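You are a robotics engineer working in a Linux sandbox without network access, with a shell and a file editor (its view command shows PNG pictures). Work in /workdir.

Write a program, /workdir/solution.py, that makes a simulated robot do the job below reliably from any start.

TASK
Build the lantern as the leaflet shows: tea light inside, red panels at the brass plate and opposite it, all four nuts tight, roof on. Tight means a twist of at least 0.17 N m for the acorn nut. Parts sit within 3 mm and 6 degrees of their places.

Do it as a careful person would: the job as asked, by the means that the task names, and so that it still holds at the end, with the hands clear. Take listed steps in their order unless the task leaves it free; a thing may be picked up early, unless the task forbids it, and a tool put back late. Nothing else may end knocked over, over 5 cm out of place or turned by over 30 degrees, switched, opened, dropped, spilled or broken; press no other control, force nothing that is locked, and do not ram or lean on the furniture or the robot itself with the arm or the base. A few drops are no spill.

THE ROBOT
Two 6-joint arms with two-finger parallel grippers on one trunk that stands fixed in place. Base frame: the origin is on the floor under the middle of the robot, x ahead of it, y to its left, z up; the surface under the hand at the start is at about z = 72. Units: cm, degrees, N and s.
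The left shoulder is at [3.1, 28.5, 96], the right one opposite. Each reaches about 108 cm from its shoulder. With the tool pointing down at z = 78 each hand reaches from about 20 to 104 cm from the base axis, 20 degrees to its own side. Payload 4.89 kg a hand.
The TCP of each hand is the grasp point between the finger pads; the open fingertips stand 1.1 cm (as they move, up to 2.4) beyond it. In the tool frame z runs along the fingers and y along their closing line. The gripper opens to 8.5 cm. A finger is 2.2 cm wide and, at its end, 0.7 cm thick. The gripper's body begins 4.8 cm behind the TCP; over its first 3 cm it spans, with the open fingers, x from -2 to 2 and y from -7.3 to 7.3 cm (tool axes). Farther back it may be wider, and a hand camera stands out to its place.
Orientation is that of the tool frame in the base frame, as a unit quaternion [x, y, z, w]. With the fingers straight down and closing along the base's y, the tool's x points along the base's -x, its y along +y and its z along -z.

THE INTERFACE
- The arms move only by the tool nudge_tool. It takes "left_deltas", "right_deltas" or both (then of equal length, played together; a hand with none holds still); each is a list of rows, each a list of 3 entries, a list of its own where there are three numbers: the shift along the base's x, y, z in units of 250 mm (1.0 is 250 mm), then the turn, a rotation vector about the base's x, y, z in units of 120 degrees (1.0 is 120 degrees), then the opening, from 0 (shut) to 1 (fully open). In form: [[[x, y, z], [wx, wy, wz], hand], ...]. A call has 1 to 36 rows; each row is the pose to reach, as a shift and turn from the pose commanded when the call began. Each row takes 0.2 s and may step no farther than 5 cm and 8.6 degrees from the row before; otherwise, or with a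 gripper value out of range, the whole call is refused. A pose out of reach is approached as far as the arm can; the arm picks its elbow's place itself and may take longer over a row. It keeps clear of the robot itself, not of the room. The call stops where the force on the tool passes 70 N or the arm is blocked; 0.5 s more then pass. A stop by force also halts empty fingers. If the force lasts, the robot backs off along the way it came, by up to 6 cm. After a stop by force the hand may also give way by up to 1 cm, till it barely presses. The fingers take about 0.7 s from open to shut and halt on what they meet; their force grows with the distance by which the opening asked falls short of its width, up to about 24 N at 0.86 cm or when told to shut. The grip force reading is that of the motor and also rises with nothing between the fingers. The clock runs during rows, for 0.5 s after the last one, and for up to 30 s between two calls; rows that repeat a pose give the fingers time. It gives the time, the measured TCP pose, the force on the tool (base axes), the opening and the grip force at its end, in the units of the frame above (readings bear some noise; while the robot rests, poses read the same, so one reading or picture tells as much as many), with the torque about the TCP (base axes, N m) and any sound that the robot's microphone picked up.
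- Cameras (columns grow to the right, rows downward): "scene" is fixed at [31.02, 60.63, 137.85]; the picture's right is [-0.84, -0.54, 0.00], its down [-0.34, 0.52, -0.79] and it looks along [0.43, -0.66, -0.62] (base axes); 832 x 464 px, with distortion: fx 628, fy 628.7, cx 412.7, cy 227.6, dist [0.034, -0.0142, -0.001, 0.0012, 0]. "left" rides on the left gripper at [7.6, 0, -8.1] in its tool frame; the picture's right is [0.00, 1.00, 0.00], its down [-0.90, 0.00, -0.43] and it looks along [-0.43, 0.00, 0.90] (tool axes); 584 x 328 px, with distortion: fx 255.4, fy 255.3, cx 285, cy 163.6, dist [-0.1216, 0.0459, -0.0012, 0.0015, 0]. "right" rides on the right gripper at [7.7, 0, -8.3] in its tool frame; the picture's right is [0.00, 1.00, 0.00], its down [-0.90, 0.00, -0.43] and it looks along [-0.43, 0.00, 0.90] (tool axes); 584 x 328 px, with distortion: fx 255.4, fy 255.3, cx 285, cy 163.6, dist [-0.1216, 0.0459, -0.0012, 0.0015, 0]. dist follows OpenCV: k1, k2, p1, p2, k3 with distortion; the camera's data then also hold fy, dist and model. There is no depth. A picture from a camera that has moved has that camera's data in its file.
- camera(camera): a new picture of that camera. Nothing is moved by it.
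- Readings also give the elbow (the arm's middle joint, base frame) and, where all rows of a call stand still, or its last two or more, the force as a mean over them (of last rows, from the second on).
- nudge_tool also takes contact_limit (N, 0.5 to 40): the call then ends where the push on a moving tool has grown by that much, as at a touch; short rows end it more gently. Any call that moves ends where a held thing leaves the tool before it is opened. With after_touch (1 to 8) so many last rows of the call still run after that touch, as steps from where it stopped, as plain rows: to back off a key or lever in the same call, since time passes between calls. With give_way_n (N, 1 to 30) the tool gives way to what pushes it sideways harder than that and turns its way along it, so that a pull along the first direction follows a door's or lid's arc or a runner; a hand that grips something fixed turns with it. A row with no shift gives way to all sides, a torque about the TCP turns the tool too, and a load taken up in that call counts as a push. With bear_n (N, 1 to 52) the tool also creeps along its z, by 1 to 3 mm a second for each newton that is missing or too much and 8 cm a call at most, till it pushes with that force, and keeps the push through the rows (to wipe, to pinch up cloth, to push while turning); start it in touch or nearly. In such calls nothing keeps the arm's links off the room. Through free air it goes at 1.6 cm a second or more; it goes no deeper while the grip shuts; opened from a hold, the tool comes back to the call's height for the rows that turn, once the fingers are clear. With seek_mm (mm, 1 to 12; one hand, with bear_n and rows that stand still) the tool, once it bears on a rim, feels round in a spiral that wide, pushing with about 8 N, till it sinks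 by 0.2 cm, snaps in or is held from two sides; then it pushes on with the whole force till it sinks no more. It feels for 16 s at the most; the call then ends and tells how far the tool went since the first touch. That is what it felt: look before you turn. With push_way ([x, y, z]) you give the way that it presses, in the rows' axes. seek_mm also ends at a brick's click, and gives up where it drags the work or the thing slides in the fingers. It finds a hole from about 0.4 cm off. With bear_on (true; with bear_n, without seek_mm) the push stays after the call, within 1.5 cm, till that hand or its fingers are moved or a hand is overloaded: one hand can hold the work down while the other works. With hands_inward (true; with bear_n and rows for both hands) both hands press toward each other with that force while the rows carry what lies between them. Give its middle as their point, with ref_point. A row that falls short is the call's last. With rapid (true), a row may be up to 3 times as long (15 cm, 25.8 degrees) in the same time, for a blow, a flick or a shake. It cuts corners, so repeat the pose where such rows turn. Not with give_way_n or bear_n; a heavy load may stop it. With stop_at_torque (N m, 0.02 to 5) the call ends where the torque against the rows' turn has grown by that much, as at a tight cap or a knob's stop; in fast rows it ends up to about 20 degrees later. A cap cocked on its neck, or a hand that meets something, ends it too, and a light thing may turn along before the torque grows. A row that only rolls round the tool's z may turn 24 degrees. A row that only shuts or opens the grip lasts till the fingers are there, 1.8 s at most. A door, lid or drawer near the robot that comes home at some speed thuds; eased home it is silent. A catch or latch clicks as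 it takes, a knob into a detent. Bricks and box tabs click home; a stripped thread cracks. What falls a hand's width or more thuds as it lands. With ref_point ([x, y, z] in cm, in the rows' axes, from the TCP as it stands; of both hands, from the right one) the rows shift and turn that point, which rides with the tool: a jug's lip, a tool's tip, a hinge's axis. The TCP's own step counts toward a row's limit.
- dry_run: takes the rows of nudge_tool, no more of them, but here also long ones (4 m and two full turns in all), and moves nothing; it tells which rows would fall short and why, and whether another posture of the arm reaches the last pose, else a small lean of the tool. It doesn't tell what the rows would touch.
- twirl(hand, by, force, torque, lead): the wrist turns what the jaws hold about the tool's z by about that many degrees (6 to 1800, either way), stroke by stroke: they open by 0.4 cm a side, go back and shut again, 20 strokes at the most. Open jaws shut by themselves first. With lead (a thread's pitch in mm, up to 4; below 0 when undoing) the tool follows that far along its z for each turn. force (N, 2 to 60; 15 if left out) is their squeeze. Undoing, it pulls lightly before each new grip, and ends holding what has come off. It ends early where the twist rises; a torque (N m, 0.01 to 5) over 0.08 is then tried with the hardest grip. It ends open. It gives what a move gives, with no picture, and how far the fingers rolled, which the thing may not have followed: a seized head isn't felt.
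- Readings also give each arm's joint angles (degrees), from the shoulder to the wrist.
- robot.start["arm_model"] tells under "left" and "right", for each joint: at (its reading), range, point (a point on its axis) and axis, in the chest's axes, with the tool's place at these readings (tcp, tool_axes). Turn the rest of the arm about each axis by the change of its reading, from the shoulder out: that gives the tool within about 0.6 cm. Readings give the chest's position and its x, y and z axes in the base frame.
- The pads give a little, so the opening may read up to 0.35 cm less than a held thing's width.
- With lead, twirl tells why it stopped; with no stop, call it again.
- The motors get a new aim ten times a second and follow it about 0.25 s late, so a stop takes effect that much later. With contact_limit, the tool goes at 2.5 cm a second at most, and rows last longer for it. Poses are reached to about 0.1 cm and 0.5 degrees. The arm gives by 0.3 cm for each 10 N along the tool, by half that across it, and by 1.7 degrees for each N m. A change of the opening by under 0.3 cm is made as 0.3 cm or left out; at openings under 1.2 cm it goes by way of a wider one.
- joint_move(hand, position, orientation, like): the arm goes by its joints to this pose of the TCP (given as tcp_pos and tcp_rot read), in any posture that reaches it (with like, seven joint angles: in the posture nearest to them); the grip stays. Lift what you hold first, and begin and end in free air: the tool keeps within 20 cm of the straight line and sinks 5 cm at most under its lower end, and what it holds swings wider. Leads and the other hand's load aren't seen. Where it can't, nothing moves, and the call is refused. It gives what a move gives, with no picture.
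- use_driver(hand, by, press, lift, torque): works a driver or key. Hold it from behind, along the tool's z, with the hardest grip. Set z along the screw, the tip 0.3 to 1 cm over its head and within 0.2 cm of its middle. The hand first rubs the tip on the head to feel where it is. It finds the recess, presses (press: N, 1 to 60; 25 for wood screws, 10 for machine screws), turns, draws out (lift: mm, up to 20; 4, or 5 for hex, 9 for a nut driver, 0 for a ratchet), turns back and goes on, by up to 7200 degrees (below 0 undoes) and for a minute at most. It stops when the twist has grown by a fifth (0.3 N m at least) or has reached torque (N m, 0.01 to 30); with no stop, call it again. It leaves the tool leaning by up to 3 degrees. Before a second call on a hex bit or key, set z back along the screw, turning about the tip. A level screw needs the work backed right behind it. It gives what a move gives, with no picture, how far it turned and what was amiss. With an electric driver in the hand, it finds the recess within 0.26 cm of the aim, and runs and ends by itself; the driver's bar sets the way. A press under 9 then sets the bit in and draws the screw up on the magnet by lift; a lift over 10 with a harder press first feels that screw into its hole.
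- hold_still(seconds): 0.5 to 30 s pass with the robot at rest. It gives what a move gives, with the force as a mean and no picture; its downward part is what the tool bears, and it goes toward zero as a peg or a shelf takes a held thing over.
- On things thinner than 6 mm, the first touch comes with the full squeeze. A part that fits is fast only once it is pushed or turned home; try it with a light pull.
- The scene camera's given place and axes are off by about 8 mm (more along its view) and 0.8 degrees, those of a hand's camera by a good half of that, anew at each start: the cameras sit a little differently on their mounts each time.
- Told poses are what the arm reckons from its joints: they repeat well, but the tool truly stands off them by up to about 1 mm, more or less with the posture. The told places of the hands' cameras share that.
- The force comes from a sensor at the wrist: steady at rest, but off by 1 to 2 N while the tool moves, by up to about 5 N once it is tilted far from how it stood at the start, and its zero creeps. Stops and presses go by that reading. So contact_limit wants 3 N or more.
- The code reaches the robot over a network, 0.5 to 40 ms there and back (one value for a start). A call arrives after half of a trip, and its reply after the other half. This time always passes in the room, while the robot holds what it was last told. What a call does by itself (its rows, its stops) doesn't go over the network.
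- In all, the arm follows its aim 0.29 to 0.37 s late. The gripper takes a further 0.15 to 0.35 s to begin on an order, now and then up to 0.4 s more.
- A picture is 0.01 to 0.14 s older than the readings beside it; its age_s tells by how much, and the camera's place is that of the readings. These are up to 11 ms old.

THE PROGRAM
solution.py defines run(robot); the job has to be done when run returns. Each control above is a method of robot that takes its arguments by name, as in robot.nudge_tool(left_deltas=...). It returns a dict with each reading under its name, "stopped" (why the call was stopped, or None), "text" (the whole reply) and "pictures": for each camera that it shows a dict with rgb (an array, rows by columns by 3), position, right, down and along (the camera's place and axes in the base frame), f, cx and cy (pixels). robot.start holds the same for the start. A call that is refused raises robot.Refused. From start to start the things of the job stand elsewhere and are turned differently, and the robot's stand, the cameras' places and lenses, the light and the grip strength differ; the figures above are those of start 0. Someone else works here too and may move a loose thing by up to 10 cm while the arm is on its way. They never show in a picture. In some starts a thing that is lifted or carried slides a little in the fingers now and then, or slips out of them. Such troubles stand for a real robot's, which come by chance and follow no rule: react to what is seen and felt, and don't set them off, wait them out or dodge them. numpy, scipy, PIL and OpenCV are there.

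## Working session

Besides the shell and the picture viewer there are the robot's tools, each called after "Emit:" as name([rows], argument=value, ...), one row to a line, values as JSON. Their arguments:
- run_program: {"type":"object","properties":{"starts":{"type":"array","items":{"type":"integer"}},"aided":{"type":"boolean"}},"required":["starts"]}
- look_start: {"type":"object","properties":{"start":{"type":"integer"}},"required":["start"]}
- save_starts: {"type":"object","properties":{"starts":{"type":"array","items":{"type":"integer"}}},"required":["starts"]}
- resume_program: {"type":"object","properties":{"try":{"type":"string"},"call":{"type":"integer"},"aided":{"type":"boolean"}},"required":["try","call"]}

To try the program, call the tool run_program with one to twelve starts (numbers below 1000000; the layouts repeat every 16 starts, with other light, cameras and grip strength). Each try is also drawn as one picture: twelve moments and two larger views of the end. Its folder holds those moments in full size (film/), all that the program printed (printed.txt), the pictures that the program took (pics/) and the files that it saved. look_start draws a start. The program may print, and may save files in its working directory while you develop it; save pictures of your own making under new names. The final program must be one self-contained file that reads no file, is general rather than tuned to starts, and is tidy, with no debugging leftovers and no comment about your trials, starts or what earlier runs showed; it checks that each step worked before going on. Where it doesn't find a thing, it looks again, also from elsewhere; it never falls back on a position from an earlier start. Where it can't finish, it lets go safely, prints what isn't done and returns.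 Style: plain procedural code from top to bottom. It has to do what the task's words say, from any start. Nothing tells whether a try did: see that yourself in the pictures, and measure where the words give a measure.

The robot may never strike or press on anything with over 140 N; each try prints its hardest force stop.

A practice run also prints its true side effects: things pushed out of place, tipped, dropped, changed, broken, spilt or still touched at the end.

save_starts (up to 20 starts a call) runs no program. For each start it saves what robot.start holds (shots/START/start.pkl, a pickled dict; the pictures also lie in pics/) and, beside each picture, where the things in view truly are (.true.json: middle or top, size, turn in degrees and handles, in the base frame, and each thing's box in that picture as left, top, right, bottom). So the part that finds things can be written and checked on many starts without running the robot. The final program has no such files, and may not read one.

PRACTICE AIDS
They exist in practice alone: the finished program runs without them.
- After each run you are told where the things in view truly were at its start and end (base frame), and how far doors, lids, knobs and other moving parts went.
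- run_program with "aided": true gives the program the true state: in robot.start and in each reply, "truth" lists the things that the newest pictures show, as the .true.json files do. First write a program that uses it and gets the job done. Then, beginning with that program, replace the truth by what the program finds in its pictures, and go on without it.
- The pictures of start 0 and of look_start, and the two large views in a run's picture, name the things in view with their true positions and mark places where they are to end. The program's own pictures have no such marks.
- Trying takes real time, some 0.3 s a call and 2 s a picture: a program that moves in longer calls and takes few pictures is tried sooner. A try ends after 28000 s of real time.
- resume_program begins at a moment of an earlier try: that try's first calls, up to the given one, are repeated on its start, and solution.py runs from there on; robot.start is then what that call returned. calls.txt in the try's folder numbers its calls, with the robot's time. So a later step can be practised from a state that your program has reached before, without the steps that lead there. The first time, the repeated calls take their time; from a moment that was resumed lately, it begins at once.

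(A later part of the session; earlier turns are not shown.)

Emit:
run_program(starts=[100,101,102,103,104,105,106,107,108,109], aided=false)

```text
start 100: the program ran to its end; ended at 2261 s after 1094 calls; force stops 0; side effects: none; picture: runs/026_start100/film.png
truly, at the start (base frame, cm): electric tea light middle [57.9, -17.9, 74.4], turned 32.0 degrees; grooved post middle [64.0, 16.8, 77.7], turned -90.0 degrees; grooved post middle [70.0, 16.8, 77.7], turned -90.0 degrees; grooved post middle [76.0, 16.8, 77.7], turned -90.0 degrees; grooved post middle [82.0, 16.8, 77.7], turned -90.0 degrees; star panel middle [64.0, 28.3, 77.3], turned -90.0 degrees; star panel middle [76.0, 28.3, 77.3], turned -90.0 degrees; tree panel middle [70.0, 28.3, 77.3], turned -90.0 degrees; tree panel middle [82.0, 28.3, 77.3], turned -90.0 degrees; top frame middle [78.0, -25.2, 74.5], turned -90.0 degrees; lantern roof middle [57.0, -28.5, 75.1], turned -164.0 degrees; acorn nut middle [60.4, -12.2, 74.1], turned -6.0 degrees; acorn nut middle [70.2, -15.4, 74.1], turned 46.0 degrees; acorn nut middle [76.0, -10.7, 74.1], turned -90.0 degrees; acorn nut middle [84.0, -9.6, 74.1], turned -147.0 degrees; lantern base middle [71.0, 1.8, 79.0], turned -90.0 degrees
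truly, at the end (base frame, cm): grooved post middle [75.9, 6.8, 78.9], turned -90.0 degrees; grooved post middle [66.3, 6.7, 78.9], turned -91.0 degrees; grooved post middle [66.3, -2.9, 78.9], turned -90.0 degrees; grooved post middle [75.9, -2.9, 78.9], turned -90.0 degrees; star panel middle [66.3, 2.0, 79.1], turned -90.0 degrees; star panel middle [75.9, 2.0, 79.1], turned -90.0 degrees; tree panel middle [71.2, 6.7, 79.1], turned 1.0 degrees; tree panel middle [71.1, -2.9, 79.1], turned 0.0 degrees; top frame middle [71.1, 1.9, 84.1], turned -90.0 degrees; lantern roof middle [56.9, -28.5, 75.1], turned -165.0 degrees; acorn nut middle [66.3, 6.7, 86.3], turned -142.0 degrees; acorn nut middle [66.3, -2.9, 85.7], turned 43.0 degrees; acorn nut middle [75.9, -2.9, 85.7], turned 175.0 degrees; acorn nut middle [75.9, 6.7, 86.3], turned 71.0 degrees; napkin middle [65.4, 50.5, 73.9], its own corners [[57.6, 59.6, 72.5], [58.2, 43.2, 72.5], [72.8, 42.0, 73.6], [72.2, 56.5, 72.5]], 35% lying open; white bin middle [65.2, 50.5, 74.0], turned -90.0 degrees
Setback: the tea light is not where it was.
Setback: no hand can turn the nut.
Setback: no hand can turn the nut.
Setback: no hand can turn the nut.
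Setback: no hand can turn the nut.
Setback: no hand can turn the nut.
Setback: no hand can turn the nut.
Setback: no hand can turn the nut.
Setback: no hand can turn the nut.
Setback: no hand can turn the nut.
Setback: no hand can turn the nut.
Setback: no hand can turn the nut.
Setback: no hand can turn the nut.
Setback: no hand can turn the nut.
Setback: no hand can turn the nut.
Setback: no hand can turn the nut.
Setback: no hand can turn the nut.
Stopped: no hand can turn the nut. Not in place: nut, roof.

start 101: the program ran to its end; ended at 1772 s after 777 calls; force stops 0; side effects: none; picture: runs/026_start101/film.png
truly, at the start (base frame, cm): electric tea light middle [62.3, -9.1, 73.8], turned -3.0 degrees; grooved post middle [74.0, 21.8, 77.7], turned -90.0 degrees; grooved post middle [80.0, 21.8, 77.7], turned -90.0 degrees; grooved post middle [86.0, 21.8, 77.7], turned -90.0 degrees; grooved post middle [92.0, 21.8, 77.7], turned -90.0 degrees; star panel middle [74.0, 33.3, 77.3], turned -90.0 degrees; star panel middle [86.0, 33.3, 77.3], turned -90.0 degrees; tree panel middle [80.0, 33.3, 77.3], turned -90.0 degrees; tree panel middle [92.0, 33.3, 77.3], turned -90.0 degrees; top frame middle [88.0, -20.2, 74.5], turned -90.0 degrees; lantern roof middle [68.0, -27.4, 75.2], turned 65.0 degrees; acorn nut middle [75.5, -6.1, 74.1], turned -69.0 degrees; acorn nut middle [80.7, -4.2, 74.1], turned 71.0 degrees; acorn nut middle [86.0, -5.7, 74.1], turned -90.0 degrees; acorn nut middle [91.0, -5.2, 74.1], turned 5.0 degrees; lantern base middle [81.0, 6.8, 79.0], turned -90.0 degrees
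truly, at the end (base frame, cm): grooved post middle [85.9, 11.5, 78.9], turned -92.0 degrees; grooved post middle [76.3, 11.5, 78.9], turned -91.0 degrees; grooved post middle [76.2, 1.9, 78.9], turned -92.0 degrees; grooved post middle [85.9, 1.8, 78.9], turned -90.0 degrees; star panel middle [76.3, 6.6, 79.1], turned -90.0 degrees; tree panel middle [81.1, 11.5, 79.1], turned 180.0 degrees; tree panel middle [81.1, 1.8, 79.1], turned 180.0 degrees; top frame middle [81.1, 6.7, 84.1], turned -90.0 degrees; lantern roof middle [81.0, 6.7, 86.3], turned 90.0 degrees; acorn nut middle [76.3, 1.9, 85.7], turned -141.0 degrees; acorn nut middle [76.3, 11.5, 85.7], turned -13.0 degrees; acorn nut middle [85.9, 11.5, 85.7], turned -162.0 degrees; acorn nut middle [85.9, 1.9, 85.7], turned -67.0 degrees; white bin middle [75.2, 55.5, 74.0], turned -90.0 degrees
The lantern is built.

start 102: the program ran to its end; ended at 2180 s after 977 calls; force stops 0; side effects: none; picture: runs/026_start102/film.png
truly, at the start (base frame, cm): electric tea light middle [58.2, -17.8, 73.8], turned 108.0 degrees; grooved post middle [69.0, 16.8, 77.7], turned -90.0 degrees; grooved post middle [75.0, 16.8, 77.7], turned -90.0 degrees; grooved post middle [81.0, 16.8, 77.7], turned -90.0 degrees; grooved post middle [87.0, 16.8, 77.7], turned -90.0 degrees; star panel middle [69.0, 28.3, 77.3], turned -90.0 degrees; star panel middle [81.0, 28.3, 77.3], turned -90.0 degrees; tree panel middle [75.0, 28.3, 77.3], turned -90.0 degrees; tree panel middle [87.0, 28.3, 77.3], turned -90.0 degrees; top frame middle [83.0, -25.2, 74.5], turned -90.0 degrees; lantern roof middle [64.6, -29.6, 75.4], turned -154.0 degrees; acorn nut middle [65.0, -11.8, 74.1], turned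 97.0 degrees; acorn nut middle [75.0, -10.7, 74.1], turned -90.0 degrees; acorn nut middle [80.0, -12.1, 74.1], turned 95.0 degrees; acorn nut middle [89.9, -12.4, 74.1], turned -176.0 degrees; napkin middle [70.4, 50.5, 73.9], its own corners [[62.6, 59.6, 72.5], [63.2, 43.2, 72.5], [77.9, 42.0, 73.6], [77.2, 56.5, 72.5]], 35% lying open
truly, at the end (base frame, cm): electric tea light middle [76.2, 1.8, 75.9], turned 109.0 degrees; grooved post middle [81.0, 6.6, 78.9], turned -91.0 degrees; grooved post middle [71.4, 6.7, 78.9], turned -91.0 degrees; grooved post middle [71.2, -2.9, 78.9], turned -91.0 degrees; grooved post middle [80.8, -3.1, 78.9], turned -91.0 degrees; star panel middle [71.2, 1.9, 79.1], turned -91.0 degrees; star panel middle [80.9, 1.8, 79.1], turned 89.0 degrees; tree panel middle [76.3, 6.6, 79.1], turned 0.0 degrees; tree panel middle [76.0, -3.0, 79.1], turned -1.0 degrees; top frame middle [76.1, 1.9, 84.1], turned -91.0 degrees; lantern roof middle [76.1, 1.9, 86.3], turned 180.0 degrees; acorn nut middle [71.4, 6.7, 85.7], turned -24.0 degrees; acorn nut middle [71.2, -2.9, 85.7], turned -75.0 degrees; acorn nut middle [81.0, 6.6, 85.7], turned 9.0 degrees; acorn nut middle [80.8, -3.0, 85.7], turned 57.0 degrees; white bin middle [70.2, 50.5, 74.0], turned -90.0 degrees
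Setback: stopped in row 10 (left hand): the held thing left the tool; the commanded pose is now the measured one.
Setback: the fingers met something on their way to the nut.
Setback: the fingers met something on their way to the nut.
The lantern is built.

start 103: the program ran to its end; ended at 4918 s after 2169 calls; force stops 0; side effects: none; picture: runs/026_start103/film.png
truly, at the start (base frame, cm): electric tea light middle [72.3, -6.7, 74.7], turned -73.0 degrees; grooved post middle [74.0, 26.8, 77.7], turned -90.0 degrees; grooved post middle [80.0, 26.8, 77.7], turned -90.0 degrees; grooved post middle [86.0, 26.8, 77.7], turned -90.0 degrees; grooved post middle [92.0, 26.8, 77.7], turned -90.0 degrees; star panel middle [74.0, 38.3, 77.3], turned -90.0 degrees; star panel middle [86.0, 38.3, 77.3], turned -90.0 degrees; tree panel middle [80.0, 38.3, 77.3], turned -90.0 degrees; tree panel middle [92.0, 38.3, 77.3], turned -90.0 degrees; top frame middle [88.0, -15.2, 74.5], turned -90.0 degrees; lantern roof middle [68.0, -14.6, 75.2], turned -89.0 degrees; acorn nut middle [63.1, 0.2, 73.2], turned -178.0 degrees; acorn nut middle [80.0, -0.7, 74.1], turned -90.0 degrees; acorn nut middle [82.5, -4.5, 74.1], turned -178.0 degrees; acorn nut middle [94.8, -1.8, 74.1], turned 88.0 degrees; lantern base middle [81.0, 11.8, 79.0], turned -90.0 degrees
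truly, at the end (base frame, cm): electric tea light middle [81.0, 11.6, 75.9], turned -74.0 degrees; grooved post middle [85.8, 16.5, 78.9], turned -90.0 degrees; grooved post middle [76.3, 16.6, 79.5], turned -63.0 degrees; grooved post middle [76.3, 6.9, 79.5], turned -107.0 degrees; grooved post middle [85.8, 7.0, 78.9], turned -90.0 degrees; star panel middle [74.0, 38.3, 77.3], turned 90.0 degrees; star panel middle [86.0, 38.1, 77.3], turned -90.0 degrees; tree panel middle [80.1, 38.2, 77.3], turned -90.0 degrees; tree panel middle [92.1, 38.2, 77.3], turned -90.0 degrees; top frame middle [88.0, -15.3, 74.5], turned -90.0 degrees; lantern roof middle [67.6, -14.6, 75.1], turned -90.0 degrees; acorn nut middle [63.1, 0.2, 73.2], turned -178.0 degrees; acorn nut middle [80.0, -0.8, 74.1], turned -90.0 degrees; acorn nut middle [82.5, -4.6, 74.1], turned -178.0 degrees; acorn nut middle [94.8, -1.9, 74.1], turned 88.0 degrees
Setback: the red panel has been moved.
Setback: the red panel has been moved.
Setback: the red panel does not stay in its place.
Setback: the red panel does not stay in its place.
Setback: the red panel does not go into its place.
Setback: the red panel does not go into its place.
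Setback: the red panel does not go into its place.
Setback: the red panel does not go into its place.
Setback: the red panel does not go into its place.
Setback: the red panel does not go into its place.
Setback: the red panel does not go into its place.
Setback: the red panel does not go into its place.
Stopped: the red panel does not go into its place. Not in place: red panel, green panel, frame, nut, roof.

start 104: the program ran to its end; ended at 2947 s after 1426 calls; force stops 0; side effects: lantern nut3 on the floor; picture: runs/026_start104/film.png
truly, at the start (base frame, cm): electric tea light middle [73.1, -8.7, 74.7], turned 31.0 degrees; grooved post middle [74.0, 26.8, 77.7], turned -90.0 degrees; grooved post middle [80.0, 26.8, 77.7], turned -90.0 degrees; grooved post middle [86.0, 26.8, 77.7], turned -90.0 degrees; grooved post middle [92.0, 26.8, 77.7], turned -90.0 degrees; star panel middle [74.0, 38.3, 77.3], turned -90.0 degrees; star panel middle [86.0, 38.3, 77.3], turned -90.0 degrees; tree panel middle [80.0, 38.3, 77.3], turned -90.0 degrees; tree panel middle [92.0, 38.3, 77.3], turned -90.0 degrees; top frame middle [88.0, -15.2, 74.5], turned -90.0 degrees; lantern roof middle [72.0, -18.6, 75.4], turned 83.0 degrees; acorn nut middle [74.0, -0.7, 74.1], turned -90.0 degrees; acorn nut middle [78.8, 1.2, 74.1], turned -70.0 degrees; acorn nut middle [82.5, -4.7, 74.1], turned 88.0 degrees; acorn nut middle [99.3, -4.5, 73.1], turned 60.0 degrees; lantern base middle [81.0, 11.8, 79.0], turned -90.0 degrees
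truly, at the end (base frame, cm): electric tea light middle [80.9, 11.9, 75.9], turned 32.0 degrees; grooved post middle [85.8, 16.7, 78.9], turned -90.0 degrees; grooved post middle [76.1, 16.7, 78.9], turned -90.0 degrees; grooved post middle [76.1, 7.1, 78.9], turned -91.0 degrees; grooved post middle [85.7, 7.0, 78.9], turned -90.0 degrees; star panel middle [76.1, 11.9, 79.1], turned -90.0 degrees; star panel middle [85.7, 11.9, 79.1], turned 90.0 degrees; tree panel middle [80.9, 16.8, 79.1], turned 0.0 degrees; tree panel middle [80.9, 7.0, 79.1], turned 0.0 degrees; top frame middle [80.9, 11.9, 84.1], turned -90.0 degrees; lantern roof middle [72.0, -18.5, 75.4], turned 83.0 degrees; acorn nut middle [76.1, 7.1, 85.7], turned -157.0 degrees; acorn nut middle [76.1, 16.7, 85.7], turned -135.0 degrees; acorn nut middle [85.7, 7.1, 85.7], turned 91.0 degrees; acorn nut middle [29.4, 20.1, 1.2], turned 143.0 degrees; white bin middle [75.2, 60.5, 74.0], turned -90.0 degrees
Setback: the nut has been moved.
Setback: stopped in row 3 (left hand): the held thing left the tool; the commanded pose is now the measured one.
Setback: stopped in row 3 (left hand): the held thing left the tool; the commanded pose is now the measured one.
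Setback: stopped in row 9 (left hand): the held thing left the tool; the commanded pose is now the measured one.
Setback: stopped in row 21 (right hand): the held thing left the tool; the commanded pose is now the measured one.
Setback: no nut is to be seen.
Setback: no nut is to be seen.
Setback: no nut is to be seen.
Setback: no nut is to be seen.
Setback: no nut is to be seen.
Setback: no nut is to be seen.
Setback: no nut is to be seen.
Setback: no nut is to be seen.
Setback: no nut is to be seen.
Setback: no nut is to be seen.
Setback: no nut is to be seen.
Stopped: no nut is to be seen. Not in place: nut, roof.

start 105: the program ran to its end; ended at 1779 s after 788 calls; force stops 0; side effects: none; picture: runs/026_start105/film.png
truly, at the start (base frame, cm): electric tea light middle [49.3, -23.3, 73.8], turned 150.0 degrees; grooved post middle [69.0, 6.8, 77.7], turned -90.0 degrees; grooved post middle [75.0, 6.8, 77.7], turned -90.0 degrees; grooved post middle [81.0, 6.8, 77.7], turned -90.0 degrees; grooved post middle [87.0, 6.8, 77.7], turned -90.0 degrees; star panel middle [69.0, 18.3, 77.3], turned -90.0 degrees; star panel middle [81.0, 18.3, 77.3], turned -90.0 degrees; tree panel middle [75.0, 18.3, 77.3], turned -90.0 degrees; tree panel middle [87.0, 18.3, 77.3], turned -90.0 degrees; top frame middle [83.0, -35.2, 74.5], turned -90.0 degrees; lantern roof middle [67.5, -40.8, 75.4], turned -90.0 degrees; acorn nut middle [56.1, -26.0, 73.2], turned -44.0 degrees; acorn nut middle [75.4, -24.0, 74.1], turned 123.0 degrees; acorn nut middle [81.0, -20.7, 74.1], turned -90.0 degrees; acorn nut middle [85.3, -21.0, 74.1], turned 71.0 degrees; lantern base middle [76.0, -8.2, 79.0], turned -90.0 degrees
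truly, at the end (base frame, cm): electric tea light middle [76.1, -8.2, 75.9], turned 150.0 degrees; grooved post middle [80.9, -3.5, 78.9], turned -91.0 degrees; grooved post middle [71.2, -3.3, 78.9], turned -90.0 degrees; grooved post middle [71.1, -13.0, 78.9], turned -89.0 degrees; grooved post middle [80.8, -13.1, 78.9], turned -92.0 degrees; star panel middle [71.2, -8.2, 79.1], turned 89.0 degrees; star panel middle [80.9, -8.3, 79.1], turned -91.0 degrees; tree panel middle [76.1, -3.3, 79.1], turned 179.0 degrees; tree panel middle [75.9, -13.0, 79.1], turned -1.0 degrees; top frame middle [76.0, -8.3, 84.1], turned -91.0 degrees; lantern roof middle [76.0, -8.3, 86.3], turned -91.0 degrees; acorn nut middle [71.3, -3.3, 85.7], turned -76.0 degrees; acorn nut middle [71.1, -12.9, 85.7], turned 91.0 degrees; acorn nut middle [80.7, -13.1, 85.7], turned 102.0 degrees; acorn nut middle [80.9, -3.5, 85.7], turned 38.0 degrees
The lantern is built.

start 106: the program ran to its end; ended at 1760 s after 775 calls; force stops 0; side effects: none; picture: runs/026_start106/film.png
truly, at the start (base frame, cm): electric tea light middle [66.1, -21.0, 74.7], turned -90.0 degrees; grooved post middle [69.0, 16.8, 77.7], turned -90.0 degrees; grooved post middle [75.0, 16.8, 77.7], turned -90.0 degrees; grooved post middle [81.0, 16.8, 77.7], turned -90.0 degrees; grooved post middle [87.0, 16.8, 77.7], turned -90.0 degrees; star panel middle [69.0, 28.3, 77.3], turned -90.0 degrees; star panel middle [81.0, 28.3, 77.3], turned -90.0 degrees; tree panel middle [75.0, 28.3, 77.3], turned -90.0 degrees; tree panel middle [87.0, 28.3, 77.3], turned -90.0 degrees; top frame middle [83.0, -25.2, 74.5], turned -90.0 degrees; lantern roof middle [66.1, -32.7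, 75.4], turned 78.0 degrees; acorn nut middle [69.0, -10.7, 74.1], turned -90.0 degrees; acorn nut middle [75.4, -11.8, 74.1], turned -135.0 degrees; acorn nut middle [81.0, -10.7, 74.1], turned -90.0 degrees; acorn nut middle [91.0, -9.6, 74.1], turned 21.0 degrees; lantern base middle [76.0, 1.8, 79.0], turned -90.0 degrees
truly, at the end (base frame, cm): electric tea light middle [76.0, 1.8, 75.9], turned -91.0 degrees; grooved post middle [71.2, 6.7, 78.9], turned -90.0 degrees; grooved post middle [71.1, -2.9, 78.9], turned -91.0 degrees; grooved post middle [80.7, -3.1, 78.9], turned -91.0 degrees; star panel middle [71.2, 1.9, 79.1], turned -90.0 degrees; star panel middle [80.9, 1.8, 79.1], turned 89.0 degrees; tree panel middle [76.0, -3.0, 79.1], turned 179.0 degrees; top frame middle [76.1, 1.9, 84.1], turned -91.0 degrees; lantern roof middle [76.1, 1.8, 86.3], turned 90.0 degrees; acorn nut middle [71.2, -2.9, 85.7], turned -146.0 degrees; acorn nut middle [71.3, 6.6, 85.7], turned 156.0 degrees; acorn nut middle [80.8, 6.6, 85.7], turned -177.0 degrees; acorn nut middle [80.8, -3.0, 85.7], turned -5.0 degrees; napkin middle [70.4, 50.5, 73.9], its own corners [[62.6, 59.6, 72.5], [63.2, 43.2, 72.5], [77.9, 42.0, 73.6], [77.2, 56.5, 72.5]], 35% lying open; white bin middle [70.2, 50.5, 74.0], turned -90.0 degrees
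The lantern is built.

start 107: the program ran to its end; ended at 1836 s after 822 calls; force stops 0; side effects: none; picture: runs/026_start107/film.png
truly, at the start (base frame, cm): electric tea light middle [62.2, -15.6, 74.7], turned -99.0 degrees; grooved post middle [64.0, 16.8, 77.7], turned -90.0 degrees; grooved post middle [70.0, 16.8, 77.7], turned -90.0 degrees; grooved post middle [76.0, 16.8, 77.7], turned -90.0 degrees; grooved post middle [82.0, 16.8, 77.7], turned -90.0 degrees; star panel middle [64.0, 28.3, 77.3], turned -90.0 degrees; star panel middle [76.0, 28.3, 77.3], turned -90.0 degrees; tree panel middle [70.0, 28.3, 77.3], turned -90.0 degrees; tree panel middle [82.0, 28.3, 77.3], turned -90.0 degrees; top frame middle [78.0, -25.2, 74.5], turned -90.0 degrees; lantern roof middle [50.6, -29.6, 74.5], turned -118.0 degrees; acorn nut middle [64.0, -10.7, 74.1], turned -90.0 degrees; acorn nut middle [69.0, -11.1, 74.1], turned -100.0 degrees; acorn nut middle [74.7, -8.3, 74.1], turned -63.0 degrees; acorn nut middle [82.0, -10.7, 74.1], turned -90.0 degrees; napkin middle [65.4, 50.5, 73.9], its own corners [[57.6, 59.6, 72.5], [58.2, 43.2, 72.5], [72.9, 42.0, 73.6], [72.2, 56.5, 72.5]], 35% lying open
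truly, at the end (base frame, cm): grooved post middle [66.3, 6.6, 78.9], turned -92.0 degrees; grooved post middle [66.1, -3.0, 78.9], turned -91.0 degrees; grooved post middle [75.8, -3.2, 78.9], turned -91.0 degrees; star panel middle [66.2, 1.8, 79.1], turned -91.0 degrees; star panel middle [75.8, 1.5, 79.1], turned 89.0 degrees; tree panel middle [71.0, -3.1, 79.1], turned 179.0 degrees; top frame middle [71.0, 1.7, 84.1], turned -91.0 degrees; lantern roof middle [70.9, 1.7, 86.3], turned -91.0 degrees; acorn nut middle [66.2, -3.0, 85.7], turned -151.0 degrees; acorn nut middle [66.3, 6.6, 85.7], turned 168.0 degrees; acorn nut middle [75.8, -3.2, 85.7], turned -49.0 degrees; acorn nut middle [75.9, 6.4, 85.7], turned -123.0 degrees; napkin middle [65.4, 50.5, 73.9], its own corners [[57.6, 59.6, 72.5], [58.2, 43.2, 72.5], [72.9, 42.0, 73.6], [72.2, 56.5, 72.5]], 35% lying open; white bin middle [65.2, 50.5, 74.0], turned -90.0 degrees
The lantern is built.

start 108: the program ran to its end; ended at 1988 s after 887 calls; force stops 0; side effects: none; picture: runs/026_start108/film.png
truly, at the start (base frame, cm): electric tea light middle [67.5, -8.7, 73.8], turned -55.0 degrees; grooved post middle [79.0, 21.8, 77.7], turned -90.0 degrees; grooved post middle [85.0, 21.8, 77.7], turned -90.0 degrees; grooved post middle [91.0, 21.8, 77.7], turned -90.0 degrees; grooved post middle [97.0, 21.8, 77.7], turned -90.0 degrees; star panel middle [79.0, 33.3, 77.3], turned -90.0 degrees; star panel middle [91.0, 33.3, 77.3], turned -90.0 degrees; tree panel middle [85.0, 33.3, 77.3], turned -90.0 degrees; tree panel middle [97.0, 33.3, 77.3], turned -90.0 degrees; top frame middle [93.0, -20.2, 74.5], turned -90.0 degrees; lantern roof middle [74.9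, -21.4, 75.4], turned 51.0 degrees; acorn nut middle [79.0, -5.7, 74.1], turned -90.0 degrees; acorn nut middle [85.0, -5.7, 74.1], turned -90.0 degrees; acorn nut middle [91.0, -5.7, 74.1], turned -90.0 degrees; acorn nut middle [100.2, -8.0, 74.1], turned -4.0 degrees; lantern base middle [86.0, 6.8, 79.0], turned -90.0 degrees
truly, at the end (base frame, cm): grooved post middle [90.9, 11.5, 78.9], turned -91.0 degrees; grooved post middle [81.3, 11.7, 78.9], turned -91.0 degrees; grooved post middle [81.1, 2.1, 78.9], turned -91.0 degrees; grooved post middle [90.7, 1.9, 78.9], turned -90.0 degrees; star panel middle [81.2, 6.9, 79.1], turned -91.0 degrees; tree panel middle [86.0, 11.5, 79.1], turned 179.0 degrees; tree panel middle [85.9, 2.0, 79.1], turned -1.0 degrees; top frame middle [86.0, 6.8, 84.1], turned -91.0 degrees; lantern roof middle [85.9, 6.8, 86.3], turned 89.0 degrees; acorn nut middle [81.1, 2.1, 85.7], turned -135.0 degrees; acorn nut middle [81.3, 11.7, 85.7], turned -168.0 degrees; acorn nut middle [90.9, 11.5, 85.7], turned -124.0 degrees; acorn nut middle [90.7, 1.9, 85.7], turned -54.0 degrees
Setback: stopped in row 5 (right hand): the held thing left the tool; the commanded pose is now the measured one.
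The lantern is built.

start 109: the program ran to its end; ended at 1982 s after 894 calls; force stops 0; side effects: none; picture: runs/026_start109/film.png
truly, at the start (base frame, cm): electric tea light middle [62.1, -9.9, 74.7], turned 123.0 degrees; grooved post middle [64.0, 26.8, 77.7], turned -90.0 degrees; grooved post middle [70.0, 26.8, 77.7], turned -90.0 degrees; grooved post middle [76.0, 26.8, 77.7], turned -90.0 degrees; grooved post middle [82.0, 26.8, 77.7], turned -90.0 degrees; star panel middle [64.0, 38.3, 77.3], turned -90.0 degrees; star panel middle [76.0, 38.3, 77.3], turned -90.0 degrees; tree panel middle [70.0, 38.3, 77.3], turned -90.0 degrees; tree panel middle [82.0, 38.3, 77.3], turned -90.0 degrees; top frame middle [78.0, -15.2, 74.5], turned -90.0 degrees; lantern roof middle [63.0, -19.5, 75.4], turned 76.0 degrees; acorn nut middle [64.9, -2.0, 74.1], turned -122.0 degrees; acorn nut middle [73.1, -5.9, 74.1], turned 102.0 degrees; acorn nut middle [76.0, -0.7, 74.1], turned -90.0 degrees; acorn nut middle [89.0, -5.3, 73.2], turned 101.0 degrees; lantern base middle [71.0, 11.8, 79.0], turned -90.0 degrees
truly, at the end (base frame, cm): grooved post middle [75.9, 16.4, 78.9], turned -89.0 degrees; grooved post middle [66.2, 16.4, 78.9], turned -90.0 degrees; grooved post middle [66.3, 6.8, 78.9], turned -90.0 degrees; grooved post middle [75.9, 6.8, 78.9], turned -90.0 degrees; star panel middle [66.3, 11.6, 79.1], turned 90.0 degrees; tree panel middle [71.1, 16.4, 79.1], turned 0.0 degrees; tree panel middle [71.1, 6.8, 79.1], turned 0.0 degrees; top frame middle [71.0, 11.7, 84.1], turned -91.0 degrees; lantern roof middle [71.0, 11.6, 86.3], turned 90.0 degrees; acorn nut middle [66.3, 16.5, 85.7], turned -175.0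 degrees; acorn nut middle [75.9, 16.5, 85.7], turned 4.0 degrees; acorn nut middle [75.9, 6.9, 85.7], turned 8.0 degrees; acorn nut middle [66.3, 6.9, 85.7], turned 82.0 degrees; napkin middle [65.4, 60.5, 73.9], its own corners [[57.6, 69.6, 72.5], [58.2, 53.2, 72.5], [72.9, 52.0, 73.6], [72.2, 66.5, 72.5]], 35% lying open; white bin middle [65.2, 60.5, 74.0], turned -90.0 degrees
Setback: stopped in row 16 (left hand): the held thing left the tool; the commanded pose is now the measured one.
The lantern is built.
```

```bash
cd /workdir; ls runs/026_start103 runs/026_start103/film; ls runs/026_start103/pics | head -4; ls runs/026_start103/pics | wc -l; cat runs/026_start103/pics/$(ls runs/026_start103/pics | grep json | sed -n 40p); head -5 runs/026_start103/calls.txt; grep -c camera runs/026_start103/calls.txt
```

```text
runs/026_start103:
calls.txt
film
film.png
pics
printed.txt
solution.py

runs/026_start103/film:
00_0s.png
01_73s.png
02_218s.png
03_430s.png
04_883s.png
05_1211s.png
06_1664s.png
07_2292s.png
08_3133s.png
09_3662s.png
10_4280s.png
11_4918s.png
000_left.json
000_left.png
000_right.json
000_right.png
604
{"position": [77.73, 27.88, 105.56], "right": [0.0072, 1.0, -0.0087], "down": [0.9027, -0.0028, 0.4303], "along": [0.4302, -0.011, -0.9026], "f": 255.4, "cx": 285.0, "cy": 163.6, "fy": 255.3, "dist": [-0.1216, 0.0459, -0.0012, 0.0015, 0], "model": "radial", "age_s": 0.045}1 2.3 s nudge_tool
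2 4.4 s nudge_tool
3 4.4 s camera
4 6.5 s nudge_tool
5 6.6 s camera
299
```

View /workdir/runs/026_start103/film.png

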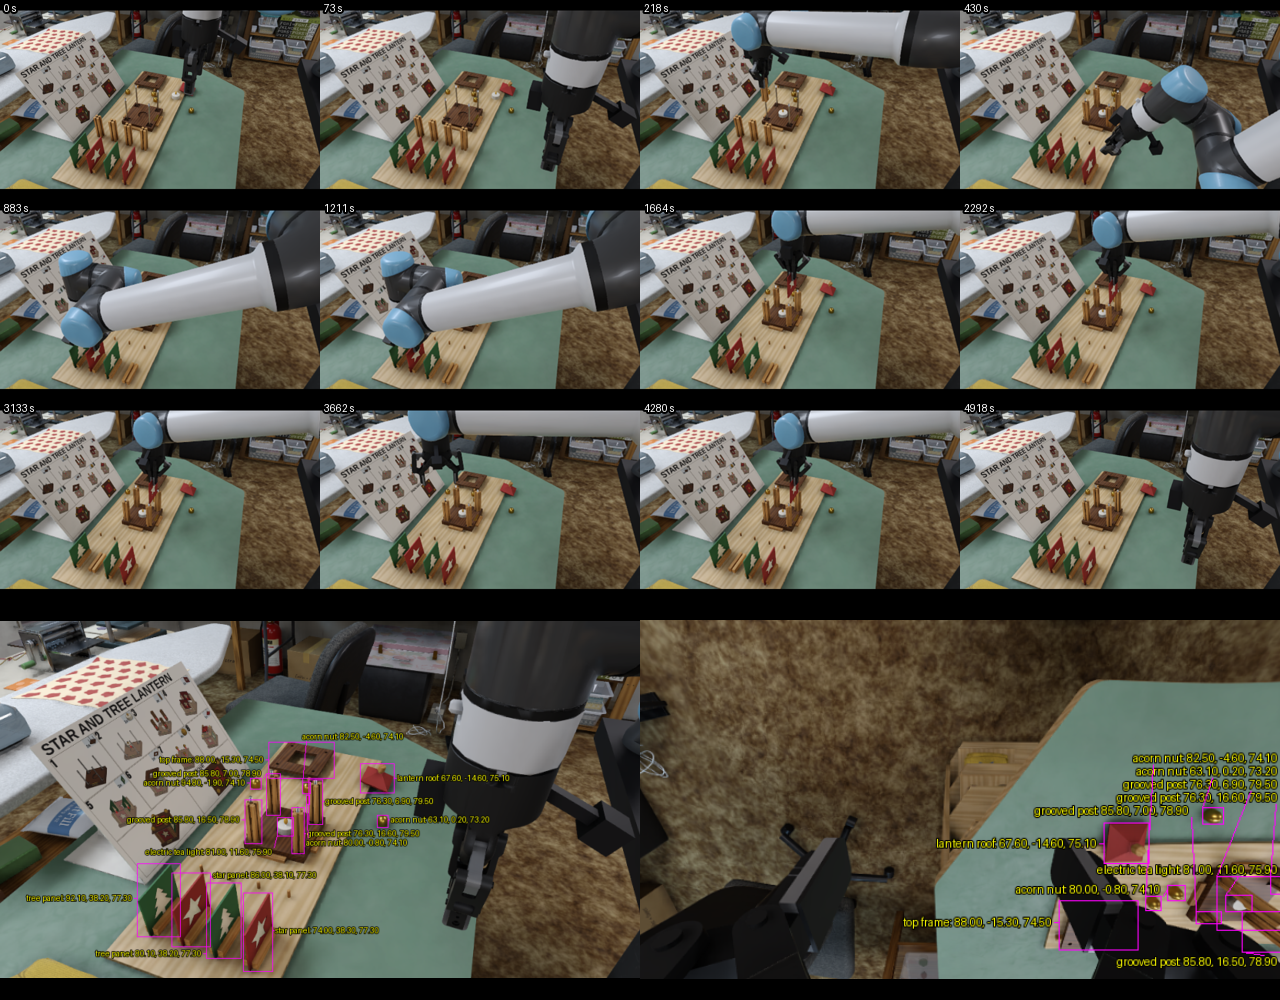

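```bash
cd /workdir && wc -l src/*.py && ls runs | tail -30
```

```text
  107 src/a_head.py
  124 src/b_robot.py
  140 src/c_parts.py
   64 src/d_camera.py
   85 src/e_fit.py
  137 src/f_search.py
  319 src/g_plan.py
  166 src/h_look.py
  395 src/i_job.py
  116 src/z_dev.py
 1653 total
024_start48
024_start66
024_start67
024_start69
024_start70
024_start71
024_start75
024_start76
024_start78
024_start9
025_start1
025_start66
025_start67
025_start69
025_start70
025_start71
025_start75
025_start76
025_start78
025_start9
026_start100
026_start101
026_start102
026_start103
026_start104
026_start105
026_start106
026_start107
026_start108
026_start109
```

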